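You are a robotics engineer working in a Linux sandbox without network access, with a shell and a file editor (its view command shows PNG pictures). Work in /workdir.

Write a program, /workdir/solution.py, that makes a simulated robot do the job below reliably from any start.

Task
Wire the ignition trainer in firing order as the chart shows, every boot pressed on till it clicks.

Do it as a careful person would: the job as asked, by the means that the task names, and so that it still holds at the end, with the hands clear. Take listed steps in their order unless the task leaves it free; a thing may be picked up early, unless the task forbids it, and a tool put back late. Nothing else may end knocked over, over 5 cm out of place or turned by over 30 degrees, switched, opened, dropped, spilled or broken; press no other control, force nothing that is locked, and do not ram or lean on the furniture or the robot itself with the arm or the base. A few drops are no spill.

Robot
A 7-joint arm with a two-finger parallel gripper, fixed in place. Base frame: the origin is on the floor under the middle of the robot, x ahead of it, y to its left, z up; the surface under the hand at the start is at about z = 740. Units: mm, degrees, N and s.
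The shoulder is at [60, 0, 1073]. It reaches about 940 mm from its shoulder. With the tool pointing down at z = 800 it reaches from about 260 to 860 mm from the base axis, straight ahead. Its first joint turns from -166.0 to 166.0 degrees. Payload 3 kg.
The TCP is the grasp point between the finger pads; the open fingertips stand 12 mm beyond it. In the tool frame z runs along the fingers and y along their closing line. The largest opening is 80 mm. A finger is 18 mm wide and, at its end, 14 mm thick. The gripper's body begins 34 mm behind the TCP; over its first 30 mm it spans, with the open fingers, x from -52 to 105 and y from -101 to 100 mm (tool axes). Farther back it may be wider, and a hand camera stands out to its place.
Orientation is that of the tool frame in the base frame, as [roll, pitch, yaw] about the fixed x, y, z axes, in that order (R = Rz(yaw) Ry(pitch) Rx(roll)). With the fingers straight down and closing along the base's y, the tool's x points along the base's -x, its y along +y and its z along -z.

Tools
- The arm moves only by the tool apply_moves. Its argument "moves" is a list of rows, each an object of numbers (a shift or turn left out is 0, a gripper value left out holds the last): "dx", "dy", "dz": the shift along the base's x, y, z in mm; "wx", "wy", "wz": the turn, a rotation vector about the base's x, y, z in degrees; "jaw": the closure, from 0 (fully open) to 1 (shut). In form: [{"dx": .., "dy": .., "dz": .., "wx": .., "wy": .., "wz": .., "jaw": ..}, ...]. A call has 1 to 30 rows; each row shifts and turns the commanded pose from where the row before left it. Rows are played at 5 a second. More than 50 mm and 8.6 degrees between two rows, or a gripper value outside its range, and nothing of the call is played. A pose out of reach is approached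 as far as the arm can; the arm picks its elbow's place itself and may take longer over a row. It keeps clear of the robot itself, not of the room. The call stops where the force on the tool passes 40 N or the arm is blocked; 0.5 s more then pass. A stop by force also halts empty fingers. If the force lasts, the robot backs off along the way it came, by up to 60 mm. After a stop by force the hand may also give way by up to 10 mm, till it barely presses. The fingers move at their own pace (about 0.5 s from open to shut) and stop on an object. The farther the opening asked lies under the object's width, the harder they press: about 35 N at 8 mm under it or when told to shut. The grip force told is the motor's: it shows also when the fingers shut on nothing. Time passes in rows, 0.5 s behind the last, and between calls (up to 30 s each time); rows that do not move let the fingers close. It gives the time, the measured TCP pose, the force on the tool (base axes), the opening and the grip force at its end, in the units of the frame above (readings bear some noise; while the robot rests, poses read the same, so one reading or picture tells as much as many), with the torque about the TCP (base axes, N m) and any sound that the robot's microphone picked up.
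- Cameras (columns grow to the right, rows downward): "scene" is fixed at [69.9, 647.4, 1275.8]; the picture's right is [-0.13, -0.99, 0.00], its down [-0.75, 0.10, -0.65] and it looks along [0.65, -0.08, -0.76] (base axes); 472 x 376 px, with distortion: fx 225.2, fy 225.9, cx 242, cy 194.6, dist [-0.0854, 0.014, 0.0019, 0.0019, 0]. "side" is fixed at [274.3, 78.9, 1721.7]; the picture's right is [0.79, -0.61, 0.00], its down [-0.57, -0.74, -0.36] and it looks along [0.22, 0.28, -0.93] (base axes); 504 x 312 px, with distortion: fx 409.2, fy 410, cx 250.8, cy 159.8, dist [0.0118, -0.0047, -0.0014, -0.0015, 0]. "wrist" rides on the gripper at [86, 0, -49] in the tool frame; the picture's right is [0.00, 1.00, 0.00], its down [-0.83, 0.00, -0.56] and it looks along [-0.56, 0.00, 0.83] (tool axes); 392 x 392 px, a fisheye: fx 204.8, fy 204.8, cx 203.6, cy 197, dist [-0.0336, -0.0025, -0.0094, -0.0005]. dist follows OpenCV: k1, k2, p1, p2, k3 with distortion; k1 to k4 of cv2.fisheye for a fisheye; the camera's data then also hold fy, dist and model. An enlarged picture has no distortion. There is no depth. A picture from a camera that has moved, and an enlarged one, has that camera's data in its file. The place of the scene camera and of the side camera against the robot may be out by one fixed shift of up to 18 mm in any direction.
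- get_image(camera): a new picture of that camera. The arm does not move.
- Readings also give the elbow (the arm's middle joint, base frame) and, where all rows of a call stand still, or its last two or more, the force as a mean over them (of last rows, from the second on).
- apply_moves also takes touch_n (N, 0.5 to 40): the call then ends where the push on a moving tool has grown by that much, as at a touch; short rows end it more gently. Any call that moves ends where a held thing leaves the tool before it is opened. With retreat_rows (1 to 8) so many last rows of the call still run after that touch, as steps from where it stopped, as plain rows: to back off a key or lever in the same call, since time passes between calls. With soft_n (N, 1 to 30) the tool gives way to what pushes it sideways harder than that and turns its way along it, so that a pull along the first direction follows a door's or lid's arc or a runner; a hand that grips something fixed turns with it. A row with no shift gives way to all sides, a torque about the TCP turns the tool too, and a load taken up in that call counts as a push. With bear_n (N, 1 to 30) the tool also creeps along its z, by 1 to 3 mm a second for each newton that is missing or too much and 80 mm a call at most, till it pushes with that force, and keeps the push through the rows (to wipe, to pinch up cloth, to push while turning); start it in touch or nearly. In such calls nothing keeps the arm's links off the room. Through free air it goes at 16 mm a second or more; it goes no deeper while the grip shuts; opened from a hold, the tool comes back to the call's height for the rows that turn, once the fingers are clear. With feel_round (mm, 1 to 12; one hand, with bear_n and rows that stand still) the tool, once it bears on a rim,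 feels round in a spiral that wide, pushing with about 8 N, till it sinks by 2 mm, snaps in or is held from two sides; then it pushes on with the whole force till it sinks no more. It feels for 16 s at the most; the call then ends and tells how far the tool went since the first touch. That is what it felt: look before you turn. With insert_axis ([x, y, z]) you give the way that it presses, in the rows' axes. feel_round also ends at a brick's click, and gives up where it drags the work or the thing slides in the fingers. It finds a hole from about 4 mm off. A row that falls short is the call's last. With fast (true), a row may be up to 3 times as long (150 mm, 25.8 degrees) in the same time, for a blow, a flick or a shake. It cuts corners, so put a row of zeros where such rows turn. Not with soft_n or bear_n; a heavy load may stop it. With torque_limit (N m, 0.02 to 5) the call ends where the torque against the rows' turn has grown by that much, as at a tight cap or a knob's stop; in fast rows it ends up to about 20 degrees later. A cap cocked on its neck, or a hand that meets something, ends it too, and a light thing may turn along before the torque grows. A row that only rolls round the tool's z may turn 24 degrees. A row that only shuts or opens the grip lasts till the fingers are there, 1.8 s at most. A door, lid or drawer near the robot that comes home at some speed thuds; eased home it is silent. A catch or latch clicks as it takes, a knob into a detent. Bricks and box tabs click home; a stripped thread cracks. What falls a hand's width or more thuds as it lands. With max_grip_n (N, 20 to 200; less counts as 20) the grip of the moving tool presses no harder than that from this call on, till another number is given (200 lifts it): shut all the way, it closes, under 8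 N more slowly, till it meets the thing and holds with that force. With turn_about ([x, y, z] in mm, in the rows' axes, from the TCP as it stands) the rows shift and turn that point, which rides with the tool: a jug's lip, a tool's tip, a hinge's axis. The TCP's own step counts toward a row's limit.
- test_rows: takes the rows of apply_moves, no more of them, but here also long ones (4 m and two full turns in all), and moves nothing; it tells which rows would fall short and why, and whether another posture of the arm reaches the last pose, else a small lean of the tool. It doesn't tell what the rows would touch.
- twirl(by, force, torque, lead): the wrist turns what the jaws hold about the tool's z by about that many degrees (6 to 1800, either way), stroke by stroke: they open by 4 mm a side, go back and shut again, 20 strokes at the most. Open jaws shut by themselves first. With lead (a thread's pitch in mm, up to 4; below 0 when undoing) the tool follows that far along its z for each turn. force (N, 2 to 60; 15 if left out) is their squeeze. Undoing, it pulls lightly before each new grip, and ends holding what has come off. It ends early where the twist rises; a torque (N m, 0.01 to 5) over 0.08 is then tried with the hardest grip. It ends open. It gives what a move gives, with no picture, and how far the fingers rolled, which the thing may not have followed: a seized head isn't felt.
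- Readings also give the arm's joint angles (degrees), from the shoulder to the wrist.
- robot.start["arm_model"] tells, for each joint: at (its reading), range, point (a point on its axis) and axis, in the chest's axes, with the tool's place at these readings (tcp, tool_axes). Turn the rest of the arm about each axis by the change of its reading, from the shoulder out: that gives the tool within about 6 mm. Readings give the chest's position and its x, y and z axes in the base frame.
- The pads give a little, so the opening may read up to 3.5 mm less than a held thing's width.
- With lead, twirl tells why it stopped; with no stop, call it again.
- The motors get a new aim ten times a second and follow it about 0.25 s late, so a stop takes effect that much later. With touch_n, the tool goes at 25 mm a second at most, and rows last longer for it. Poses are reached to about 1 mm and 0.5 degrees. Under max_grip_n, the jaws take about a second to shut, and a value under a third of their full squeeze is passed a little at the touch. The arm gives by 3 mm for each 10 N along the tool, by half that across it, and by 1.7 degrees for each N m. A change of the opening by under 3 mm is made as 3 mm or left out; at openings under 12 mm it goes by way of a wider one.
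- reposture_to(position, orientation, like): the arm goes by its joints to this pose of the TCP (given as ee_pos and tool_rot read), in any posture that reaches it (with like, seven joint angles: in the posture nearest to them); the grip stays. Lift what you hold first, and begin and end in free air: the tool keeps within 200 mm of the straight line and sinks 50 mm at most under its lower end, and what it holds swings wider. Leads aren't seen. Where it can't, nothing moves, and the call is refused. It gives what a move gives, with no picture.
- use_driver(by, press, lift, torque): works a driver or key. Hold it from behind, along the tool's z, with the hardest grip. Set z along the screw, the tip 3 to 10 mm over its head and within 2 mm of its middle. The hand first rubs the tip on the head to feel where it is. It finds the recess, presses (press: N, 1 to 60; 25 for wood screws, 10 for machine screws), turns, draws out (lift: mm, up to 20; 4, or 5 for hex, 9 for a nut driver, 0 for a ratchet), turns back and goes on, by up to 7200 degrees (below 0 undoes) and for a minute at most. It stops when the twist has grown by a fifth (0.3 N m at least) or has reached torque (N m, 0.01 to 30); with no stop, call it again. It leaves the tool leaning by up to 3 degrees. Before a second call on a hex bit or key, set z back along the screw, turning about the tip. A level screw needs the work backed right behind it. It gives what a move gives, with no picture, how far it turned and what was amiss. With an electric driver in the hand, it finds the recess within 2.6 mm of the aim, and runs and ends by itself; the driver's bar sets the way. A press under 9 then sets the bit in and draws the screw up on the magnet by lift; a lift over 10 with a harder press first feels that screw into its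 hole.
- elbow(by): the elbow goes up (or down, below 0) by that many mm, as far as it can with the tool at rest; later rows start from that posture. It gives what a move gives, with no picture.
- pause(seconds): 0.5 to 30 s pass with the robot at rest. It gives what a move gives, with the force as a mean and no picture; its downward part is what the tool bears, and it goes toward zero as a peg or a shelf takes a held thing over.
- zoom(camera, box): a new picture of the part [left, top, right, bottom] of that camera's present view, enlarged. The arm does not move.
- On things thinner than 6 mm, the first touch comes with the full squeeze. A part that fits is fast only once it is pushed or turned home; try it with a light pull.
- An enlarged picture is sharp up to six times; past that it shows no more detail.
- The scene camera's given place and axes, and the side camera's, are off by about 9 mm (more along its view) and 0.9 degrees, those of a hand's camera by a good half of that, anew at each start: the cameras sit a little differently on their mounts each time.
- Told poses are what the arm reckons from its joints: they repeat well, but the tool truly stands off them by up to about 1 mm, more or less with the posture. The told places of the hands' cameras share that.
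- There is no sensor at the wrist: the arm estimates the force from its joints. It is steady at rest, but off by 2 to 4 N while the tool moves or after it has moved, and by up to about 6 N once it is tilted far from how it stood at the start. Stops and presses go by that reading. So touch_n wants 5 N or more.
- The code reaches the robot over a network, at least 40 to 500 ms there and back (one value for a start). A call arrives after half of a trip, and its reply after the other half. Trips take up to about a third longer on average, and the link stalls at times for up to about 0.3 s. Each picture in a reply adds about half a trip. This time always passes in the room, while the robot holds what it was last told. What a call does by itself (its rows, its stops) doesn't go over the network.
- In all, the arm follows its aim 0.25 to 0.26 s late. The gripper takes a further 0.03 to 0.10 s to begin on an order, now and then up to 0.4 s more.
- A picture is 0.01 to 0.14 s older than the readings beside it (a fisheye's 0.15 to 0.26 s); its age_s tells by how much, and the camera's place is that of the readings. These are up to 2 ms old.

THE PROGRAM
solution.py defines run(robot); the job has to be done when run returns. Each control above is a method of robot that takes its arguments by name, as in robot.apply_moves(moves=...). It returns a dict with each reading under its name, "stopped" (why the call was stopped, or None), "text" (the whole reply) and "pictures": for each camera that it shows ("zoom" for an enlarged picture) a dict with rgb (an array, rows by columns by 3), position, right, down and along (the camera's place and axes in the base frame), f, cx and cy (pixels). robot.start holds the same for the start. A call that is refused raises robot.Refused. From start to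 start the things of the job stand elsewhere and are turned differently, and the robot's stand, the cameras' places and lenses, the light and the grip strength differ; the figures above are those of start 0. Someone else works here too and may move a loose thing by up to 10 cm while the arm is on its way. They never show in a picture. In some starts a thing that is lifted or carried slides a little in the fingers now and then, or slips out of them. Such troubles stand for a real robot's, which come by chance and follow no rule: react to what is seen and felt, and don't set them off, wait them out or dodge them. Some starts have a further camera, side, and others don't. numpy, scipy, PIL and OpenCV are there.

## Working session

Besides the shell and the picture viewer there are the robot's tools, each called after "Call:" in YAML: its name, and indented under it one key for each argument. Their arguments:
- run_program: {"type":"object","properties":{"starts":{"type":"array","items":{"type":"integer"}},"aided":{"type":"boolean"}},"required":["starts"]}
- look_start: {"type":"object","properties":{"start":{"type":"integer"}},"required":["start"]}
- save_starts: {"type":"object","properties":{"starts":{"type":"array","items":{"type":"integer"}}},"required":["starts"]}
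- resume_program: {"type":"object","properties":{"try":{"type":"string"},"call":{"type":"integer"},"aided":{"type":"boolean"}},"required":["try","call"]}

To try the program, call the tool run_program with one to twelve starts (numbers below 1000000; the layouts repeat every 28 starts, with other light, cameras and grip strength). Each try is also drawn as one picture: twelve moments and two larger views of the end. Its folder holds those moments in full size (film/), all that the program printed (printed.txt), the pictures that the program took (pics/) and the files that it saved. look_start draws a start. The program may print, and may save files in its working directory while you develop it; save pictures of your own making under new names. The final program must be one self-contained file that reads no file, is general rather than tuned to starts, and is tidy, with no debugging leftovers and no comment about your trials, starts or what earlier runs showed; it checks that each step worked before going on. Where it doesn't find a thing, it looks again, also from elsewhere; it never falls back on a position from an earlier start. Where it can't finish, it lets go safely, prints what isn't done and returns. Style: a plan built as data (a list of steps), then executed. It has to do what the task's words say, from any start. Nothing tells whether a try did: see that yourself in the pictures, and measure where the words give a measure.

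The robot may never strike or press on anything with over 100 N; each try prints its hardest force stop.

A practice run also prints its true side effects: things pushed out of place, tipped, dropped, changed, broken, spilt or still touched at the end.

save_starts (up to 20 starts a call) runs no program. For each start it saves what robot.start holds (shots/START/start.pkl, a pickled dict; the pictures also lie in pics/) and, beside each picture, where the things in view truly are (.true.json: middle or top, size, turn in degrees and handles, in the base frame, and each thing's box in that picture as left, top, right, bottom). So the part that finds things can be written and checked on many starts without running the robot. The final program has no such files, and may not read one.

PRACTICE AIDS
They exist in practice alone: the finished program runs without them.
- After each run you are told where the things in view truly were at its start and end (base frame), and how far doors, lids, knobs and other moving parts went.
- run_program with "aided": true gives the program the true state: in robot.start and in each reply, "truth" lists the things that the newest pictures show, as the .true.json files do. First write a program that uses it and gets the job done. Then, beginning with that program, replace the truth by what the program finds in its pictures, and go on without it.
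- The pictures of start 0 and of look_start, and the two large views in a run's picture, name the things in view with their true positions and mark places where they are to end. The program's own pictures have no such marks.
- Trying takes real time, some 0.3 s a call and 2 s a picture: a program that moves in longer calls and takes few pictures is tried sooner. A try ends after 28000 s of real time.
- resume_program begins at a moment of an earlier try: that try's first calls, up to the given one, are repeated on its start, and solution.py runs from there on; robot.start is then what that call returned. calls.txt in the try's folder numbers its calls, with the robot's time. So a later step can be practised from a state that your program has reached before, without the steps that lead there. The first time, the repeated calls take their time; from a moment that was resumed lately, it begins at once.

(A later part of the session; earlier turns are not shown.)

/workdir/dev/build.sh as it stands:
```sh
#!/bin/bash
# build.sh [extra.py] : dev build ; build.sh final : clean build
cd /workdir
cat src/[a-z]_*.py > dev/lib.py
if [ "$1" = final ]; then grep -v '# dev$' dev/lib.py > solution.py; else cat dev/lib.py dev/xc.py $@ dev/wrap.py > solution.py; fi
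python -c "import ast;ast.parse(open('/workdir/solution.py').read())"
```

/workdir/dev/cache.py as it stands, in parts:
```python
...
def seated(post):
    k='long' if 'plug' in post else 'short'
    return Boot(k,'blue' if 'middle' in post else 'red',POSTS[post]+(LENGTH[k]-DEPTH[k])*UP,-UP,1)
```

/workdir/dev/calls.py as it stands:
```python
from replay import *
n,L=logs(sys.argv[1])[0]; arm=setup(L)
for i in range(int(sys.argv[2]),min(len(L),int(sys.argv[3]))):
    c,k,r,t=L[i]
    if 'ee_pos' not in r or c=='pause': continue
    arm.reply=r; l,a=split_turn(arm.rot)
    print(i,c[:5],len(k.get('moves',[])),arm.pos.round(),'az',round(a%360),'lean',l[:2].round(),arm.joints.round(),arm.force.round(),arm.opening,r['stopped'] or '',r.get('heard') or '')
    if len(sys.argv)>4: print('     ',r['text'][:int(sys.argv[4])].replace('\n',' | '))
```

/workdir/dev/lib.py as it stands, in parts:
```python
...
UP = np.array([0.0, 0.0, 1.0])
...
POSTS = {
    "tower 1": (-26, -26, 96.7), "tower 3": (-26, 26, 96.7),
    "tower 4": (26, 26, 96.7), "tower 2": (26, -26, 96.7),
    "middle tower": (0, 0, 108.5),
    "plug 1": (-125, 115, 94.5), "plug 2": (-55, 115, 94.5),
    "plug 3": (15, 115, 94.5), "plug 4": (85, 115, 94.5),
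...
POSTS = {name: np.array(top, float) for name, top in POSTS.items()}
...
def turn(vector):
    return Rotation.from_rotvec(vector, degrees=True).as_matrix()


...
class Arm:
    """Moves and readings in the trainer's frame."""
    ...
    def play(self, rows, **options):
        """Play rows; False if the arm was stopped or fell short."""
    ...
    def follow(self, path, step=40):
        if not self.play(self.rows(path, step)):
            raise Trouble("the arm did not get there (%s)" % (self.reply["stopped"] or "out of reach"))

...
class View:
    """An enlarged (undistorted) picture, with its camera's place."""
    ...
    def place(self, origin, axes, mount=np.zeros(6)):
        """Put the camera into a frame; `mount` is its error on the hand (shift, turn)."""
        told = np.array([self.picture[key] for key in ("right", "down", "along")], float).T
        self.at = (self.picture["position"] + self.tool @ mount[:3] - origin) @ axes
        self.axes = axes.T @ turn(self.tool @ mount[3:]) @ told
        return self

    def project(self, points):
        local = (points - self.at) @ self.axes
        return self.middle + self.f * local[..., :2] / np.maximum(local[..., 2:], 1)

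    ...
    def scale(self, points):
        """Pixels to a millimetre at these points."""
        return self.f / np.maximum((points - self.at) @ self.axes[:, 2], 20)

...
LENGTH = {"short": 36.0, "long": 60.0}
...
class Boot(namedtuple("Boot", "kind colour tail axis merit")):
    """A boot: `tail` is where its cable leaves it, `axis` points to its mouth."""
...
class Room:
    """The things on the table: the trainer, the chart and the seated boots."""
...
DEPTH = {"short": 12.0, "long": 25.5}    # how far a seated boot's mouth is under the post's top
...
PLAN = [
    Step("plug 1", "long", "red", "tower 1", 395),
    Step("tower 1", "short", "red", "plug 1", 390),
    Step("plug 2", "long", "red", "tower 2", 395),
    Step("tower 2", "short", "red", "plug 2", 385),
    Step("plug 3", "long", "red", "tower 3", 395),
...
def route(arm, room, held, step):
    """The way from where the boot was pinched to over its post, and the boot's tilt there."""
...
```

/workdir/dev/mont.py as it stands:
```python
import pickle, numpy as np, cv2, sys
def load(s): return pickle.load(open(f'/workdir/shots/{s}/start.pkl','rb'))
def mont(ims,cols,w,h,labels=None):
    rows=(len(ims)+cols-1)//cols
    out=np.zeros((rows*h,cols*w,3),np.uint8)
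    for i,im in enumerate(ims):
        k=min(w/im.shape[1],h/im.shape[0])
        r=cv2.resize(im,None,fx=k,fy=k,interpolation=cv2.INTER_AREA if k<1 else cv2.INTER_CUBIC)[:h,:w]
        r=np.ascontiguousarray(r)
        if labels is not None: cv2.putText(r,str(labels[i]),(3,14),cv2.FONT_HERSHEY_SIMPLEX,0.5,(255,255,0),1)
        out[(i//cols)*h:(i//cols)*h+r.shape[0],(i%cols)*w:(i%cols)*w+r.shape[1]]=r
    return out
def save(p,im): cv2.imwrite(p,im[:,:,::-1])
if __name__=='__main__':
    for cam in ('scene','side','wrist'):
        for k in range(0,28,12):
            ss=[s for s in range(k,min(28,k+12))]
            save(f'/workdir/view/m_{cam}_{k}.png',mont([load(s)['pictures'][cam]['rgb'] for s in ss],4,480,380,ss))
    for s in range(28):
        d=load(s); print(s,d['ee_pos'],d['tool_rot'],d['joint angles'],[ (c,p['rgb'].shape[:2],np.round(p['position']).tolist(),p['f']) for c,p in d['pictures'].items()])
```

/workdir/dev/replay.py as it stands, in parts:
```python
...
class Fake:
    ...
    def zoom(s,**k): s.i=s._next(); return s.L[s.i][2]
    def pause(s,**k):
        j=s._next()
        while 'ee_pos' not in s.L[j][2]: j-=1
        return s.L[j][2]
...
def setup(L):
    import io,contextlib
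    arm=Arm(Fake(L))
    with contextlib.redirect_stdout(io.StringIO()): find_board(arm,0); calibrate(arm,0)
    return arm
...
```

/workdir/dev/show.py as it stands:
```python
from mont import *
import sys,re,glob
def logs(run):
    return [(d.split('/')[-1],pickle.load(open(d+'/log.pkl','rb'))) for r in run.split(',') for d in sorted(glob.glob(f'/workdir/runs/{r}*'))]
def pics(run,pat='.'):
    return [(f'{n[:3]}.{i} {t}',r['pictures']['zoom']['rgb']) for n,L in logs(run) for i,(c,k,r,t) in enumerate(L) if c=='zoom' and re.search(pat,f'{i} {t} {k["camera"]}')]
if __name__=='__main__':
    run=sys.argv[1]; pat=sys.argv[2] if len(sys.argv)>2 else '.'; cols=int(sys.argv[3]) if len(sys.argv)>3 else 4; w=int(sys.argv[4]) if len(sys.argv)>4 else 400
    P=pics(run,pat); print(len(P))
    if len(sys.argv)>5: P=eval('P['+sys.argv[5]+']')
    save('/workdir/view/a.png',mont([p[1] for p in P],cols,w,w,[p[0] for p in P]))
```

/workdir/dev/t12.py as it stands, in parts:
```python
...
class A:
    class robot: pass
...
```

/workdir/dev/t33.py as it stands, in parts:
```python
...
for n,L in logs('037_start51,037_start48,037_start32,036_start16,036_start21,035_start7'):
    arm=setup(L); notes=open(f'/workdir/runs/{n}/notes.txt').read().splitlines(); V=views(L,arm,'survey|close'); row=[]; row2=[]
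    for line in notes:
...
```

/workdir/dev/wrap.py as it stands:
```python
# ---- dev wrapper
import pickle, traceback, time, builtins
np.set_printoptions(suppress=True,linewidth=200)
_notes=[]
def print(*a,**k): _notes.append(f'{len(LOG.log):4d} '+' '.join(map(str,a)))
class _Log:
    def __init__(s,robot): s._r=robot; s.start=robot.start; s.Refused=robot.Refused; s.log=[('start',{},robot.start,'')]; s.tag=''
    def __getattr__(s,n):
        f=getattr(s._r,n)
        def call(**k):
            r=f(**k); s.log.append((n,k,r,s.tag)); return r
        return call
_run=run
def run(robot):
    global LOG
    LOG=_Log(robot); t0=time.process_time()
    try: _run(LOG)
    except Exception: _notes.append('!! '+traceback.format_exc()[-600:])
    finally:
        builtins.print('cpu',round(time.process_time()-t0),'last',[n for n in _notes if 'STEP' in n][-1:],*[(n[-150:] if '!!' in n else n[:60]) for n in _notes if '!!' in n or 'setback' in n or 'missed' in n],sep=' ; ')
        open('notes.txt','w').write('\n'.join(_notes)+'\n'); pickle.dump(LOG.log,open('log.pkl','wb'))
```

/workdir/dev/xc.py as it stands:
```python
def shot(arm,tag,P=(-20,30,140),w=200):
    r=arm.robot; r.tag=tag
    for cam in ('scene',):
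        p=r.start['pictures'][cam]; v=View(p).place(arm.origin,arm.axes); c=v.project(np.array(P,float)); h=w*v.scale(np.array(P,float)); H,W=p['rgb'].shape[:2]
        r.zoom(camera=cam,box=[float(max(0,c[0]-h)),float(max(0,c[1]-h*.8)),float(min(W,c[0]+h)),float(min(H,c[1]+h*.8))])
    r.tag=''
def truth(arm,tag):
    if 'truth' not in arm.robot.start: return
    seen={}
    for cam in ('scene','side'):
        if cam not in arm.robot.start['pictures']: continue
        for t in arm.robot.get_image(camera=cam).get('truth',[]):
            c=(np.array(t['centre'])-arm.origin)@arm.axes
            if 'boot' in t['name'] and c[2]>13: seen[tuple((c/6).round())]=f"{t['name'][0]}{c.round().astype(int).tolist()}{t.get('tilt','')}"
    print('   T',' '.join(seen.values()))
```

```bash
cd /workdir; cat > dev/res.py <<'E'
# res.py RUN : preamble for a resumed run
from replay import *
import sys
n,L=logs(sys.argv[1])[0]; arm=setup(L); S=L[0][2]
ch=[l for l in open(f'/workdir/runs/{n}/notes.txt') if ' chart ' in l][-1]
ch=list(map(float,ch[ch.index('[')+1:ch.index(']')].split()))
def lit(x): return {k:lit(v) for k,v in x.items()} if isinstance(x,dict) else np.asarray(x).tolist()
print(f'''def resumed(robot,seated):
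    now=dict(robot.start)
    pics={{c:robot.get_image(camera=c)['pictures'][c] for c in {list(S['pictures'])}}}
    robot.start=dict(now,pictures=pics,**{lit({k:S[k] for k in ('arm_model','tool_rot','chest position')})})
    arm=Arm(robot); arm.reply=robot.pause(seconds=0.5)
    arm.origin,arm.axes,arm.mount,arm.gain=map(np.array,{[lit(x) for x in (arm.origin,arm.axes,arm.mount,arm.gain)]})
    room=Room(np.array({ch}))
    for step in PLAN[:seated]: room.seated[step.post]=Boot(step.kind,step.colour,POSTS[step.post]+(LENGTH[step.kind]-DEPTH[step.kind])*UP,-UP,1)
    return arm,room
def shot2(arm,tag,P,w=260):
    r=arm.robot; r.tag=tag
    for cam in r.start['pictures']:
        if cam=='wrist': continue
        p=r.start['pictures'][cam]; v=View(p).place(arm.origin,arm.axes); c=v.project(np.array(P,float)); h=w*v.scale(np.array(P,float)); H,W=p['rgb'].shape[:2]
        c=np.clip(c,20,[W-20,H-20])
        r.zoom(camera=cam,box=[float(max(0,c[0]-h)),float(max(0,c[1]-h)),float(min(W,c[0]+h)),float(min(H,c[1]+h))])
    r.zoom(camera='wrist',box=[65.,60.,340.,335.])
    r.tag=''
''')
E
dev/build.sh; python dev/res.py 040_start198 > dev/r198.py; cat > dev/x8.py <<'E'
def run(robot):
    arm,room=resumed(robot,4); step=PLAN[4]
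    axis=turn([0,45,0])@UP; held=Boot('long','red',16*axis,axis,1)
    way,tilt=route(arm,room,held,step)
    for k,pose in enumerate(way):
        rows=arm.rows([pose],20); n=7 if len(rows)>20 else 30
        for i in range(0,len(rows),n):
            arm.play(rows[i:i+n])
            if k>0: shot2(arm,f'w{k}.{i}',arm.pos-40*UP)
E
dev/build.sh dev/r198.py dev/x8.py
```

```text
(no output)
```

Call:
resume_program:
  try: "040_start198"
  call: 257

```text
start 198: the program ran to its end; ended at 436 s after 37 calls; force stops 0; side effects: ht lead2 is still touched; picture: runs/041_start198/film.png
truly, at the start (base frame, mm): plug lead middle [203.0, 648.0, 745.0]; long boot middle [246.0, 539.0, 749.0], turned 45.0 degrees; short boot middle [302.0, 602.0, 751.0], turned -172.0 degrees; plug lead middle [650.0, 104.0, 745.0]; long boot middle [536.0, 132.0, 749.0], turned -147.0 degrees; short boot middle [591.0, 196.0, 751.0], turned 62.0 degrees; plug lead middle [306.0, 732.0, 745.0]; long boot middle [371.0, 634.0, 749.0], turned 57.0 degrees; short boot middle [413.0, 707.0, 751.0], turned -160.0 degrees; plug lead middle [848.0, 261.0, 745.0]; long boot middle [733.0, 282.0, 749.0], turned -144.0 degrees; short boot middle [783.0, 349.0, 751.0], turned 65.0 degrees; coil lead middle [331.0, 388.0, 805.0]; short boot middle [391.0, 272.0, 751.0], turned 48.0 degrees
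truly, at the end (base frame, mm): plug lead middle [447.0, 439.0, 940.0]; long boot middle [457.0, 534.0, 839.0], turned 175.0 degrees; short boot middle [429.0, 367.0, 842.0], turned -172.0 degrees; plug lead middle [532.0, 357.0, 1074.0]; long boot middle [551.0, 431.0, 1013.0], turned 158.0 degrees; short boot middle [532.0, 367.0, 949.0], turned 161.0 degrees; plug lead middle [501.0, 371.0, 913.0]; long boot middle [507.0, 484.0, 840.0], turned 60.0 degrees; short boot middle [466.0, 328.0, 843.0], turned 11.0 degrees; plug lead middle [848.0, 261.0, 745.0]; long boot middle [733.0, 282.0, 749.0], turned -144.0 degrees; short boot middle [783.0, 349.0, 751.0], turned 65.0 degrees; coil lead middle [331.0, 388.0, 805.0]; short boot middle [391.0, 272.0, 751.0], turned 48.0 degrees; chart middle [642.0, 703.0, 873.0], turned -53.0 degrees
cpu ; 0 ; last ; []
```

```bash
cd /workdir; python dev/show.py 041_start198 '(side|wrist)' 6 270; python dev/calls.py 041_start198 0 40 | cut -c1-110
```

```text
16Traceback (most recent call last):
  File "/workdir/dev/calls.py", line 2, in <module>
    n,L=logs(sys.argv[1])[0]; arm=setup(L)
                                  ~~~~~^^^
  File "/workdir/dev/replay.py", line 28, in setup
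    with contextlib.redirect_stdout(io.StringIO()): find_board(arm,0); calibrate(arm,0)
                                                    ~~~~~~~~~~^^^^^^^
  File "/workdir/dev/lib.py", line 386, in find_board
    scene = arm.robot.start["pictures"]["scene"]["rgb"].shape
            ~~~~~~~~~~~~~~~~~~~~~~~~~~~^^^^^^^^^
KeyError: 'scene'
```

View /workdir/view/a.png

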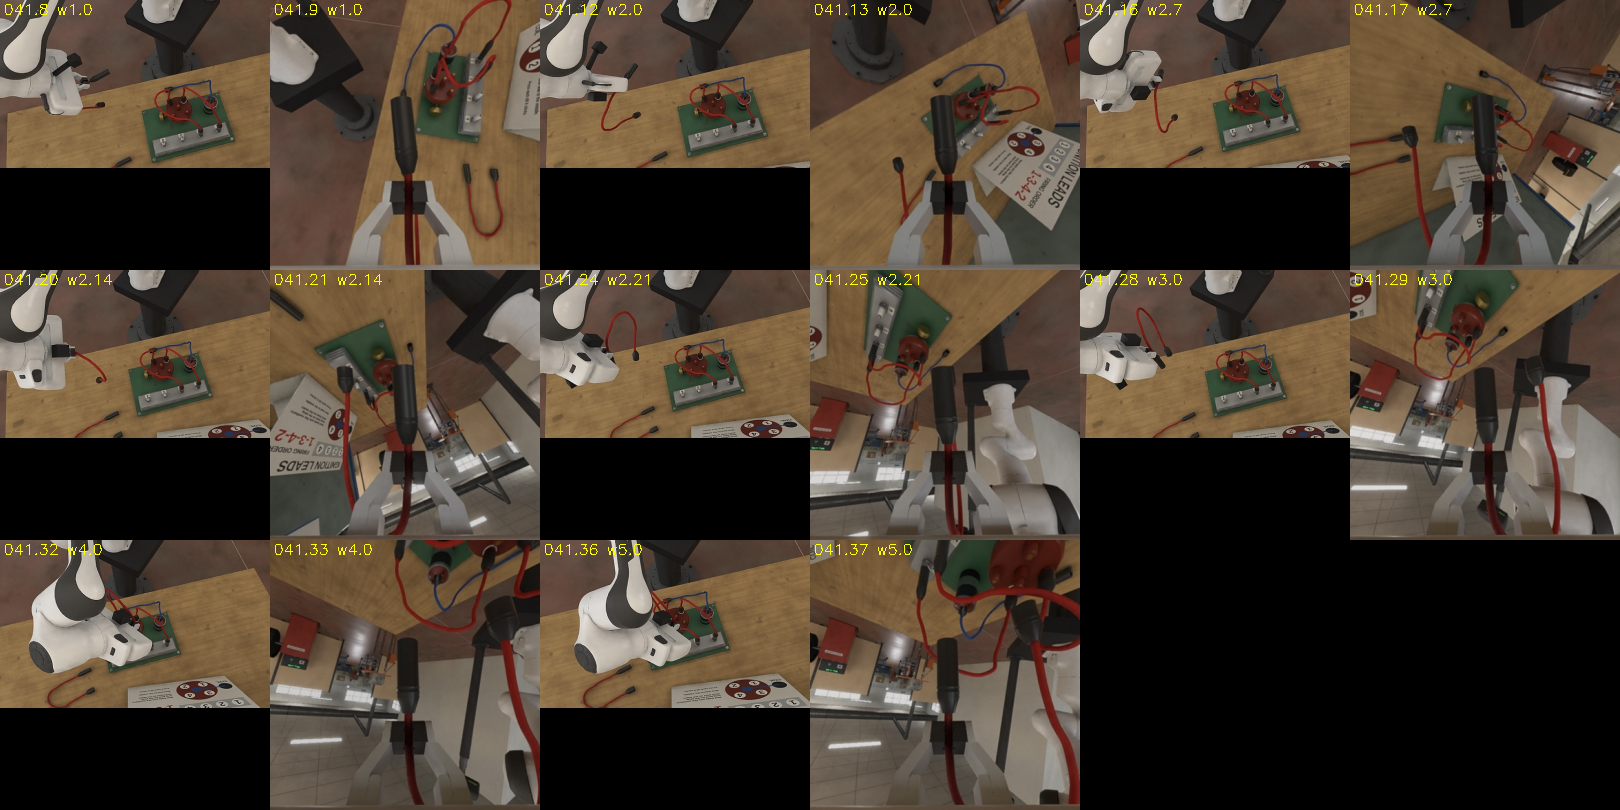

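```bash
cd /workdir; sed -n '/STEP plug 2/,/STEP plug 3/p' runs/040_start198/notes.txt | grep -v -E 'reposture|inspect|azimuth|seen' | cut -c1-150 | grep -v -E '^ *[0-9]+ +[0-9]+\.[0-9] \[' | head -18; python dev/show.py 040_start198 '^(1[4-9][0-9]|2[0-3][0-9]) (pinched|pressed|done|arch|hung)' 5 320
```

```text
 137 STEP plug 2
 151   showing 0.8
 151   cable [[-285.0, 117.0, 8.0], [-300.0, 114.0, 6.0], [-316.0, 111.0, 5.0], [-332.0, 109.0, 4.0], [-347.0, 107.0, 4.0]]
 151   grasp [-300.  114.   16.] side [0. 0. 1.] y [ 0.18 -0.98  0.  ] 16.0 45 24 (11, 14, 37, 12, 107) 16
 156   close [-256.5  122.1    9.7] [ 0.98  0.17 -0.02] [0.18, 0.52]
 158   pinched 5.8 [0.6 0.3 1.1] [1.1 0.1 3.3]
 167   held [ 4.1  0.2 14.8] [0.71 0.08 0.69] 0.47 [-56.8 106.4 246.4] 9
 170   held [ 4.4  0.  14.1] [0.71 0.07 0.71] 0.49 [-55.8 115.5 115.2] 15
 173   held [ 4.3  0.  14.1] [0.71 0.07 0.7 ] 0.49 [-55.3 115.6 103.5] 14
 190 STEP tower 2
 207   arch [-101.  131.   85.] 184 0.88 off 7.0 0.61
 207   grasp [-104.  132.  106.] side [0.33 0.89 0.31] y [ 0.9  -0.39  0.17] 20.0 38 24 (9, -2, 89, 64, 81) 66
 212   pinched 5.8 [-0.6  0.3 -0. ] [1.9 1.8 2.9]
 217   held [ 9.8  0.9 15.1] [0.68 0.04 0.73] 0.64 [ 27.8 -27.1 129.1] 6
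 220   held [10.2  0.4 14.6] [0.65 0.05 0.76] 0.59 [ 25.5 -26.4 117.1] 2
 223   held [10.   0.6 14.8] [0.66 0.04 0.75] 0.59 [ 26.6 -25.7 105.4] 2
 236 STEP plug 3
10
```

View /workdir/view/a.png

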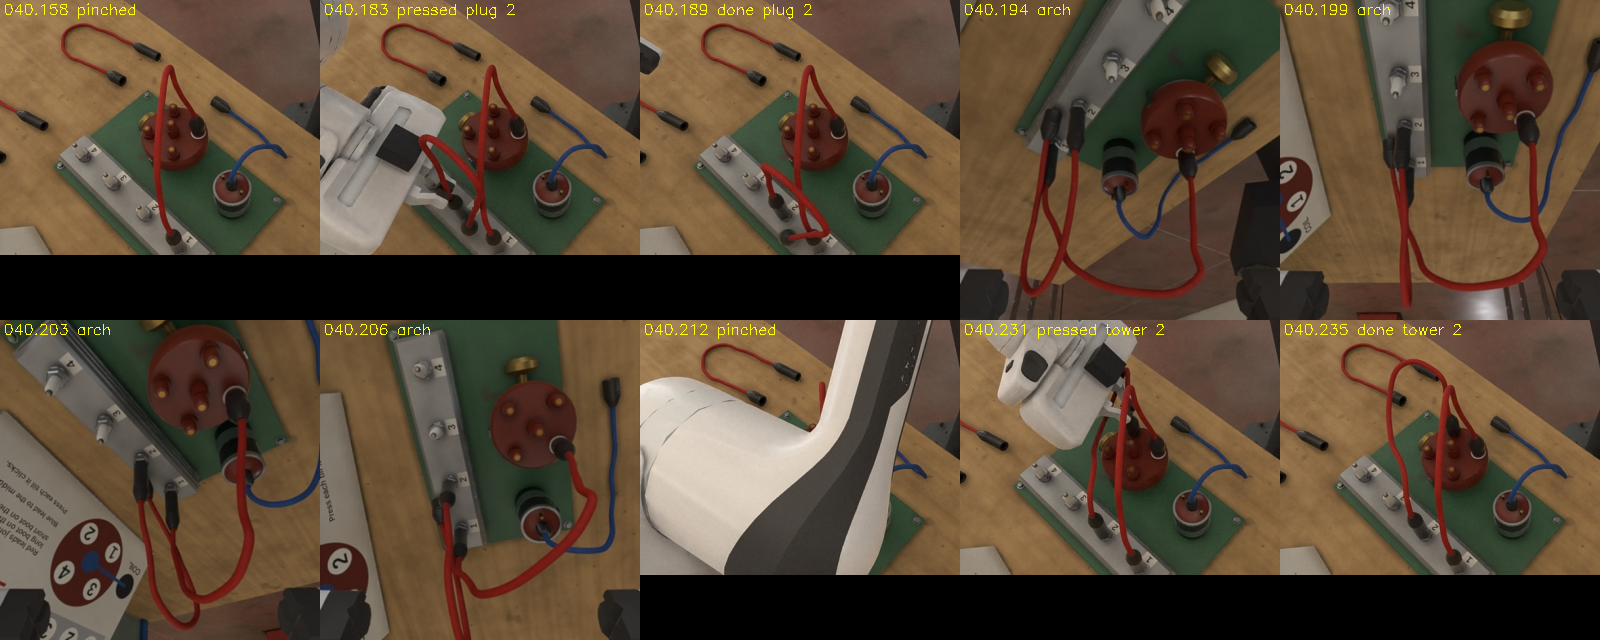

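```bash
cd /workdir; cat > dev/x8.py <<'E'
def run(robot):
    arm,room=resumed(robot,2); step=PLAN[2]
    axis=turn([0,45,0])@UP; held=Boot('long','red',16*axis,axis,1)
    way,tilt=route(arm,room,held,step)
    for k,pose in enumerate(way):
        arm.follow([pose],step=20)
        shot2(arm,f'w{k}',arm.pos-40*UP)
E
dev/build.sh dev/r198.py dev/x8.py
```

```text
(no output)
```

Call:
resume_program:
  try: "040_start198"
  call: 158

```text
start 198: the program ran to its end; ended at 266 s after 28 calls; force stops 0; side effects: ht lead3 long is still touched; ht lead3 is still touched; picture: runs/042_start198/film.png
truly, at the start (base frame, mm): plug lead middle [203.0, 648.0, 745.0]; long boot middle [246.0, 539.0, 749.0], turned 45.0 degrees; short boot middle [302.0, 602.0, 751.0], turned -172.0 degrees; plug lead middle [650.0, 104.0, 745.0]; long boot middle [536.0, 132.0, 749.0], turned -147.0 degrees; short boot middle [591.0, 196.0, 751.0], turned 62.0 degrees; plug lead middle [306.0, 732.0, 745.0]; long boot middle [371.0, 634.0, 749.0], turned 57.0 degrees; short boot middle [413.0, 707.0, 751.0], turned -160.0 degrees; plug lead middle [848.0, 261.0, 745.0]; long boot middle [733.0, 282.0, 749.0], turned -144.0 degrees; short boot middle [783.0, 349.0, 751.0], turned 65.0 degrees; coil lead middle [331.0, 388.0, 805.0]; short boot middle [391.0, 272.0, 751.0], turned 48.0 degrees
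truly, at the end (base frame, mm): plug lead middle [448.0, 439.0, 940.0]; long boot middle [457.0, 534.0, 839.0], turned 175.0 degrees; short boot middle [429.0, 367.0, 842.0], turned -172.0 degrees; plug lead middle [650.0, 104.0, 745.0]; long boot middle [536.0, 132.0, 749.0], turned -147.0 degrees; short boot middle [591.0, 196.0, 751.0], turned 62.0 degrees; plug lead middle [462.0, 490.0, 1097.0]; long boot middle [505.0, 478.0, 1017.0], turned 53.0 degrees; short boot middle [467.0, 496.0, 978.0], turned 57.0 degrees; plug lead middle [848.0, 261.0, 745.0]; long boot middle [733.0, 282.0, 749.0], turned -144.0 degrees; short boot middle [783.0, 349.0, 751.0], turned 65.0 degrees; coil lead middle [331.0, 388.0, 805.0]; short boot middle [391.0, 272.0, 751.0], turned 48.0 degrees; chart middle [642.0, 703.0, 873.0], turned -53.0 degrees
cpu ; 0 ; last ; []
```

```bash
cd /workdir && python dev/show.py 042_start198 '(side|wrist)' 6 270; wc -l src/*.py
```

```text
12
  109 src/a_head.py
  178 src/b_arm.py
   65 src/c_view.py
  138 src/d_trainer.py
  190 src/e_boots.py
   54 src/e_cable.py
   67 src/f_room.py
  136 src/g_hand.py
  165 src/h_seat.py
  183 src/i_job.py
 1285 total
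```

```bash
cd /workdir && cat src/a_head.py src/b_arm.py src/c_view.py
```

```text
"""Wire the ignition trainer.

All lengths are mm and all angles degrees. Once the trainer is found, everything is in
its frame: origin on the table under the middle of the cap, x along the row of plugs
(1 to 4), y from the cap toward the plugs, z up.
"""
from collections import Counter, namedtuple
from contextlib import suppress
from functools import lru_cache

import cv2
import numpy as np
from scipy.optimize import least_squares
from scipy.spatial.transform import Rotation

UP = np.array([0.0, 0.0, 1.0])
TOOL_DOWN = np.diag([1.0, -1.0, -1.0])
TABLE_HEIGHT = 740.0

# Tops of the posts. Tower 1 has the white ring; 1-3-4-2 runs clockwise from it.
POSTS = {
    "tower 1": (-26, -26, 96.7), "tower 3": (-26, 26, 96.7),
    "tower 4": (26, 26, 96.7), "tower 2": (26, -26, 96.7),
    "middle tower": (0, 0, 108.5),
    "plug 1": (-125, 115, 94.5), "plug 2": (-55, 115, 94.5),
    "plug 3": (15, 115, 94.5), "plug 4": (85, 115, 94.5),
}
POSTS = {name: np.array(top, float) for name, top in POSTS.items()}
TOWERS = np.array([top for name, top in POSTS.items() if "tower" in name])
CHART_WIDTH, CHART_HEIGHT, CHART_SLOPE = 420.0, 265.0, 2.08
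COIL = np.array([-125.0, 10.0, 114.0])


class Trouble(Exception):
    """A step did not work; it may be tried again."""


# ---------------------------------------------------------------- geometry

def norm(v):
    return np.linalg.norm(v, axis=-1)


def unit(v):
    v = np.asarray(v, float)
    return v / (norm(v)[..., None] + 1e-9)


def dot(a, b):
    return np.sum(a * b, axis=-1)


def angle(a, b):
    return np.degrees(np.arccos(np.clip(dot(unit(a), unit(b)), -1, 1)))


def turn(vector):
    return Rotation.from_rotvec(vector, degrees=True).as_matrix()


def turn_vector(matrix):
    return Rotation.from_matrix(matrix).as_rotvec(degrees=True)


def heading(azimuth):
    a = np.radians(azimuth)
    return np.stack([np.cos(a), np.sin(a), 0 * a], -1)


def azimuth_of(v):
    return np.degrees(np.arctan2(v[1], v[0]))


def wrap(degrees):
    return (degrees + 180) % 360 - 180


def swing(a, b):
    """The shortest turn from direction a to direction b, as a rotation vector."""
    return unit(np.cross(a, b)) * angle(a, b)


def tool_axes(azimuth, lean=0.0):
    """Fingers down, the camera toward `azimuth`, the hand leant that way by `lean`."""
    return turn(UP * azimuth) @ turn([0, lean, 0]) @ TOOL_DOWN


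def off_segment(points, a, b):
    """Distances of points from the segment between a and b."""
    part = np.clip(dot(points - a, b - a) / dot(b - a, b - a), 0, 1)
    return norm(points - a - part[..., None] * (b - a))


def grid(*ranges):
    return np.stack(np.meshgrid(*ranges, indexing="ij"), -1).reshape(-1, len(ranges))


def climb(score, start, spread, rounds=12, count=200):
    """Cross-entropy search for the maximum of a vectorised score."""
    rng = np.random.default_rng(0)
    mean, cover = np.array(start, float), np.diag(np.square(spread, dtype=float))
    for _ in range(rounds):
        tries = rng.multivariate_normal(mean, cover, count, method="cholesky")
        best = tries[np.argsort(-score(tries))[:count // 8]]
        cover = 0.2 * cover + 0.8 * (best - mean).T @ (best - mean) / len(best)
        mean = best.mean(0)
    return mean, score(mean[None])[0]


# ---------------------------------------------------------------- the robot

class Kinematics:
    """The arm's joints, in the base frame."""

    def __init__(self, start):
        model = start["arm_model"]
        self.zero = np.array(model["at"], float)
        self.low, self.high = np.array(model["range"], float).T
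        self.low[3] = 30        # there the arm is fully stretched
        self.points = np.array(model["point"]) + start["chest position"]
        self.axes = unit(model["axis"])
        self.tcp = np.array(model["tcp"]) + start["chest position"]
        self.tool = Rotation.from_euler("xyz", start["tool_rot"], degrees=True).as_matrix()

    def forward(self, joints):
        rot, shift, points, axes = np.eye(3), np.zeros(3), [], []
        turns = turn(self.axes * (joints - self.zero)[:, None])
        for point, axis, step in zip(self.points, self.axes, turns):
            points.append(rot @ point + shift)
            axes.append(rot @ axis)
            shift = shift + rot @ (point - step @ point)
            rot = rot @ step
        return rot @ self.tcp + shift, rot @ self.tool, np.array(points), np.array(axes)

    def solve(self, pos, rot):
        """Joints for a pose with the elbow up, and the margin to their limits (< 0: no reach)."""
        bearing = azimuth_of(pos - self.points[0])
        twist = split_turn(rot)[1]
        joints = np.array([bearing, 20, 0, 110, 0, 50, wrap(bearing - twist - 135) - 45])
        for _ in range(40):
            here, tool, points, axes = self.forward(joints)
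            error = np.r_[pos - here, 5.2 * turn_vector(rot @ tool.T)]
            if norm(error) < 1:
                return joints, min((joints - self.low).min(), (self.high - joints).min())
            jacobian = np.r_[np.cross(axes, here - points).T, 300 * axes.T] * [1, 1, 0.4, 1, 1, 1, 1]
            step = jacobian.T @ np.linalg.solve(jacobian @ jacobian.T + 50 * np.eye(6), error)
            step = np.degrees(step) * [1, 1, 0.4, 1, 1, 1, 1]
            joints = joints + step / max(1, np.abs(step).max() / 15)
        return joints, -90.0


def split_turn(rot):
    """Tool axes as a lean from straight down (a rotation vector) and an azimuth."""
    lean = swing(-UP, rot[:, 2])
    return lean, azimuth_of(turn(-lean) @ rot[:, 0])


class Arm:
    """Moves and readings in the trainer's frame."""

    def __init__(self, robot):
        self.robot = robot
        self.kinematics = Kinematics(robot.start)
        self.origin, self.axes = UP * TABLE_HEIGHT, np.eye(3)
        self.mount, self.gain = np.zeros(6), np.ones(3)
        self.reply = robot.start

    @property
    def base_rot(self):
        return Rotation.from_euler("xyz", self.reply["tool_rot"], degrees=True).as_matrix()

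    @property
    def pos(self):
        return (self.reply["ee_pos"] - self.origin) @ self.axes

    @property
    def rot(self):
        return self.axes.T @ self.base_rot

    @property
    def joints(self):
        return np.array(self.reply["joint angles"], float)

    @property
    def force(self):
        return np.array(self.reply.get("mean force", self.reply["ft_force"])) @ self.axes

    @property
    def opening(self):
        return self.reply["grip_width"]

    def posture(self, pos, rot):
        return self.kinematics.solve(self.origin + self.axes @ pos, self.axes @ rot)

    def reaches(self, pos, rot, margin=6):
        return self.posture(pos, rot)[1] > margin

    def within_reach(self, pos, rot):
        """The pose, drawn toward the middle of the arm's range as far as needed."""
        home = (-self.origin @ self.axes - pos) * [1, 1, 0]
        places = [pos + shift * np.sign(norm(home) - 450) * unit(home) for shift in range(0, 200, 20)]
        return next((place for place in places if self.reaches(place, rot)), pos), rot

    def rows(self, path, step):
        """Rows (shift, turn) through a list of poses; the wrist turns the way that its last joint allows."""
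        rows, pos, rot, joints = [], self.pos, self.rot, self.joints
        for goal, goal_rot in path:
            (lean, twist), (goal_lean, goal_twist) = split_turn(rot), split_turn(goal_rot)
            spin = wrap(goal_twist - twist)
            if abs(spin) > 20:
                goal_joints = self.posture(goal, goal_rot)[0]
                expected = (goal_joints - joints) @ [1, 0, 1, 0, 0, 0, -1]
                spin, joints = expected + wrap(spin - expected), goal_joints
            count = int(max(norm(goal - pos) / step, (abs(spin) + norm(goal_lean - lean)) / 8)) + 1
            for part in np.arange(1, count + 1) / count:
                before, rot = rot, turn(lean + part * (goal_lean - lean)) @ tool_axes(twist + part * spin)
                rows.append(((goal - pos) / count, turn_vector(rot @ before.T)))
            pos = goal
        return rows

    def play(self, rows, **options):
        """Play rows; False if the arm was stopped or fell short."""
        keys = ("dx", "dy", "dz", "wx", "wy", "wz")
        moves = [dict(zip(keys, np.r_[self.axes @ shift, self.axes @ spin].tolist())) for shift, spin in rows]
        for first in range(0, len(moves), 30):
            self.reply = self.robot.apply_moves(moves=moves[first:first + 30], **options)
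            if self.reply["stopped"] or "out of reach" in self.reply["text"]:
                return False
        return True

    def follow(self, path, step=40):
        if not self.play(self.rows(path, step)):
            raise Trouble("the arm did not get there (%s)" % (self.reply["stopped"] or "out of reach"))

    def go(self, pos, rot=None, step=40):
        self.follow([(pos, self.rot if rot is None else rot)], step)

    def feel(self, pos, rot):
        """Go slowly toward a pose, till it is reached or something is touched."""
        self.play(self.rows([(pos, rot)], 4), touch_n=9)

    def lift_elbow(self):
        """In free air, undo the elbow's slow drift to one side."""
        joints, margin = self.posture(self.pos, self.rot)
        if margin > 6 and abs(joints[0] - self.joints[0]) > 20:
            print("  reposture", self.joints.round(), joints.round())  # dev
            self.reply = self.robot.reposture_to(position=list(self.reply["ee_pos"]),
                                                 orientation=list(self.reply["tool_rot"]), like=joints.tolist())

    def open_to(self, width):
        self.reply = self.robot.apply_moves(moves=[{"jaw": max(0.0, 1 - width / 80)}])

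    def view(self, target, reach):
        """An enlarged wrist picture of all within `reach` of `target`."""
        self.reply = self.robot.pause(seconds=0.5)
        lens = self.robot.start["pictures"]["wrist"]
        x, y, z = ((target - self.pos) @ self.rot - CAMERA_AT) @ CAMERA_AXES
        centre, half = np.array([lens["cx"], lens["cy"]]), lens["f"] * np.arctan(reach / norm([x, y, z]))
        offset = unit([x, y]) * lens["f"] * np.arctan2(np.hypot(x, y), z)
        size = np.array(lens["rgb"].shape[1::-1])
        box = np.r_[0, 0, size]
        if half < 150:
            # The box has to stay inside the fisheye's circle.
            shrink = min(1, (min(size) / 2 - 4) / norm(abs(offset) + half))
            box = np.clip(np.tile(centre, 2) + shrink * np.r_[offset - half, offset + half], 0, np.tile(size, 2))
        box = [float(edge) for edge in box]
        picture = self.robot.zoom(camera="wrist", box=box)["pictures"]["zoom"]
        return self.as_view(picture)

    def as_view(self, picture):
        view = View(picture, self.base_rot, self.gain).place(self.origin, self.axes, self.mount)
        for way in (-1, 1):
            pad = grid([-10, 10], way * (self.opening / 2 + np.array([-1, 15])), [-22, 13])
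            hull = cv2.convexHull(view.project(self.pos + pad @ self.rot.T).astype(np.int32))
            cv2.fillConvexPoly(view.rubber, hull, 0)
        return view

    def aim(self, target, distance, rot):
        """The TCP that puts `target` in the middle of the wrist camera's view."""
        return target - rot @ (CAMERA_AT + distance * CAMERA_AXES[:, 2])


STILL = (np.zeros(3), np.zeros(3))
CAMERA_AT = np.array([86.0, 0.0, -49.0])
CAMERA_AXES = np.array([[0, 1, 0], [-0.8278, 0, -0.5611], [-0.5611, 0, 0.8278]]).T


# ---------------------------------------------------------------- pictures

def ramp(value, zero, one):
    return np.clip((value - zero) / (one - zero), 0, 1)


class View:
    """An enlarged (undistorted) picture, with its camera's place."""

    def __init__(self, picture, tool=np.eye(3), gain=1.0):
        self.picture, self.tool = picture, tool
        self.f, self.middle = picture["f"], np.array([picture["cx"], picture["cy"]], float)
        self.rgb = (picture["rgb"] * gain).astype(np.float32)
        self.smooth = cv2.GaussianBlur(self.rgb, (0, 0), 0.7)
        r, g, b = np.moveaxis(self.smooth, 2, 0)
        most, least = np.max([r, g, b], 0), np.min([r, g, b], 0)
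        self.rubber = ramp(most, 105, 70) * ramp(most - least - 0.1 * most, 11, 3)
        self.cable = {"red": ramp(r / (np.maximum(g, b) + 3), 1.5, 2.1),
                      "blue": ramp(b / (np.maximum(r, g) + 3), 1.2, 1.5)}

    def place(self, origin, axes, mount=np.zeros(6)):
        """Put the camera into a frame; `mount` is its error on the hand (shift, turn)."""
        told = np.array([self.picture[key] for key in ("right", "down", "along")], float).T
        self.at = (self.picture["position"] + self.tool @ mount[:3] - origin) @ axes
        self.axes = axes.T @ turn(self.tool @ mount[3:]) @ told
        return self

    def project(self, points):
        local = (points - self.at) @ self.axes
        return self.middle + self.f * local[..., :2] / np.maximum(local[..., 2:], 1)

    def rays(self, pixels):
        flat = (pixels - self.middle) / self.f
        return np.concatenate([flat, np.ones_like(flat[..., :1])], -1) @ self.axes.T

    def on_level(self, pixels, height):
        rays = self.rays(pixels)
        return self.at + rays * ((height - self.at[2]) / np.minimum(rays[..., 2:], -1e-3))

    def sees(self, points):
        pixels = self.project(points)
        inside = np.all((pixels > 0) & (pixels < np.array(self.rubber.shape[::-1]) - 1), -1)
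        return inside & ((points - self.at) @ self.axes[:, 2] > 20)

    def scale(self, points):
        """Pixels to a millimetre at these points."""
        return self.f / np.maximum((points - self.at) @ self.axes[:, 2], 20)

    def sample(self, image, points, outside=0.0):
        pixels = self.project(points).astype(np.float32).reshape(-1, 2)
        padded = np.resize(pixels, (len(pixels) // 256 + 1, 256, 2))
        values = cv2.remap(image, padded, None, cv2.INTER_LINEAR, borderValue=(outside,) * 4)
        return values.reshape(-1, *image.shape[2:])[:len(pixels)].reshape(points.shape[:-1] + image.shape[2:])


def is_green(rgb):
    r, g, b = np.moveaxis(cv2.blur(rgb, (3, 3)), 2, 0)
    return ((g > 1.16 * np.maximum(r, b)) & (g > 30)).astype(np.float32)


def is_reddish(rgb):
    r, g, b = np.moveaxis(cv2.blur(rgb, (3, 3)), 2, 0)
    return ((r > 1.5 * g) & (r > 35)).astype(np.float32)
```

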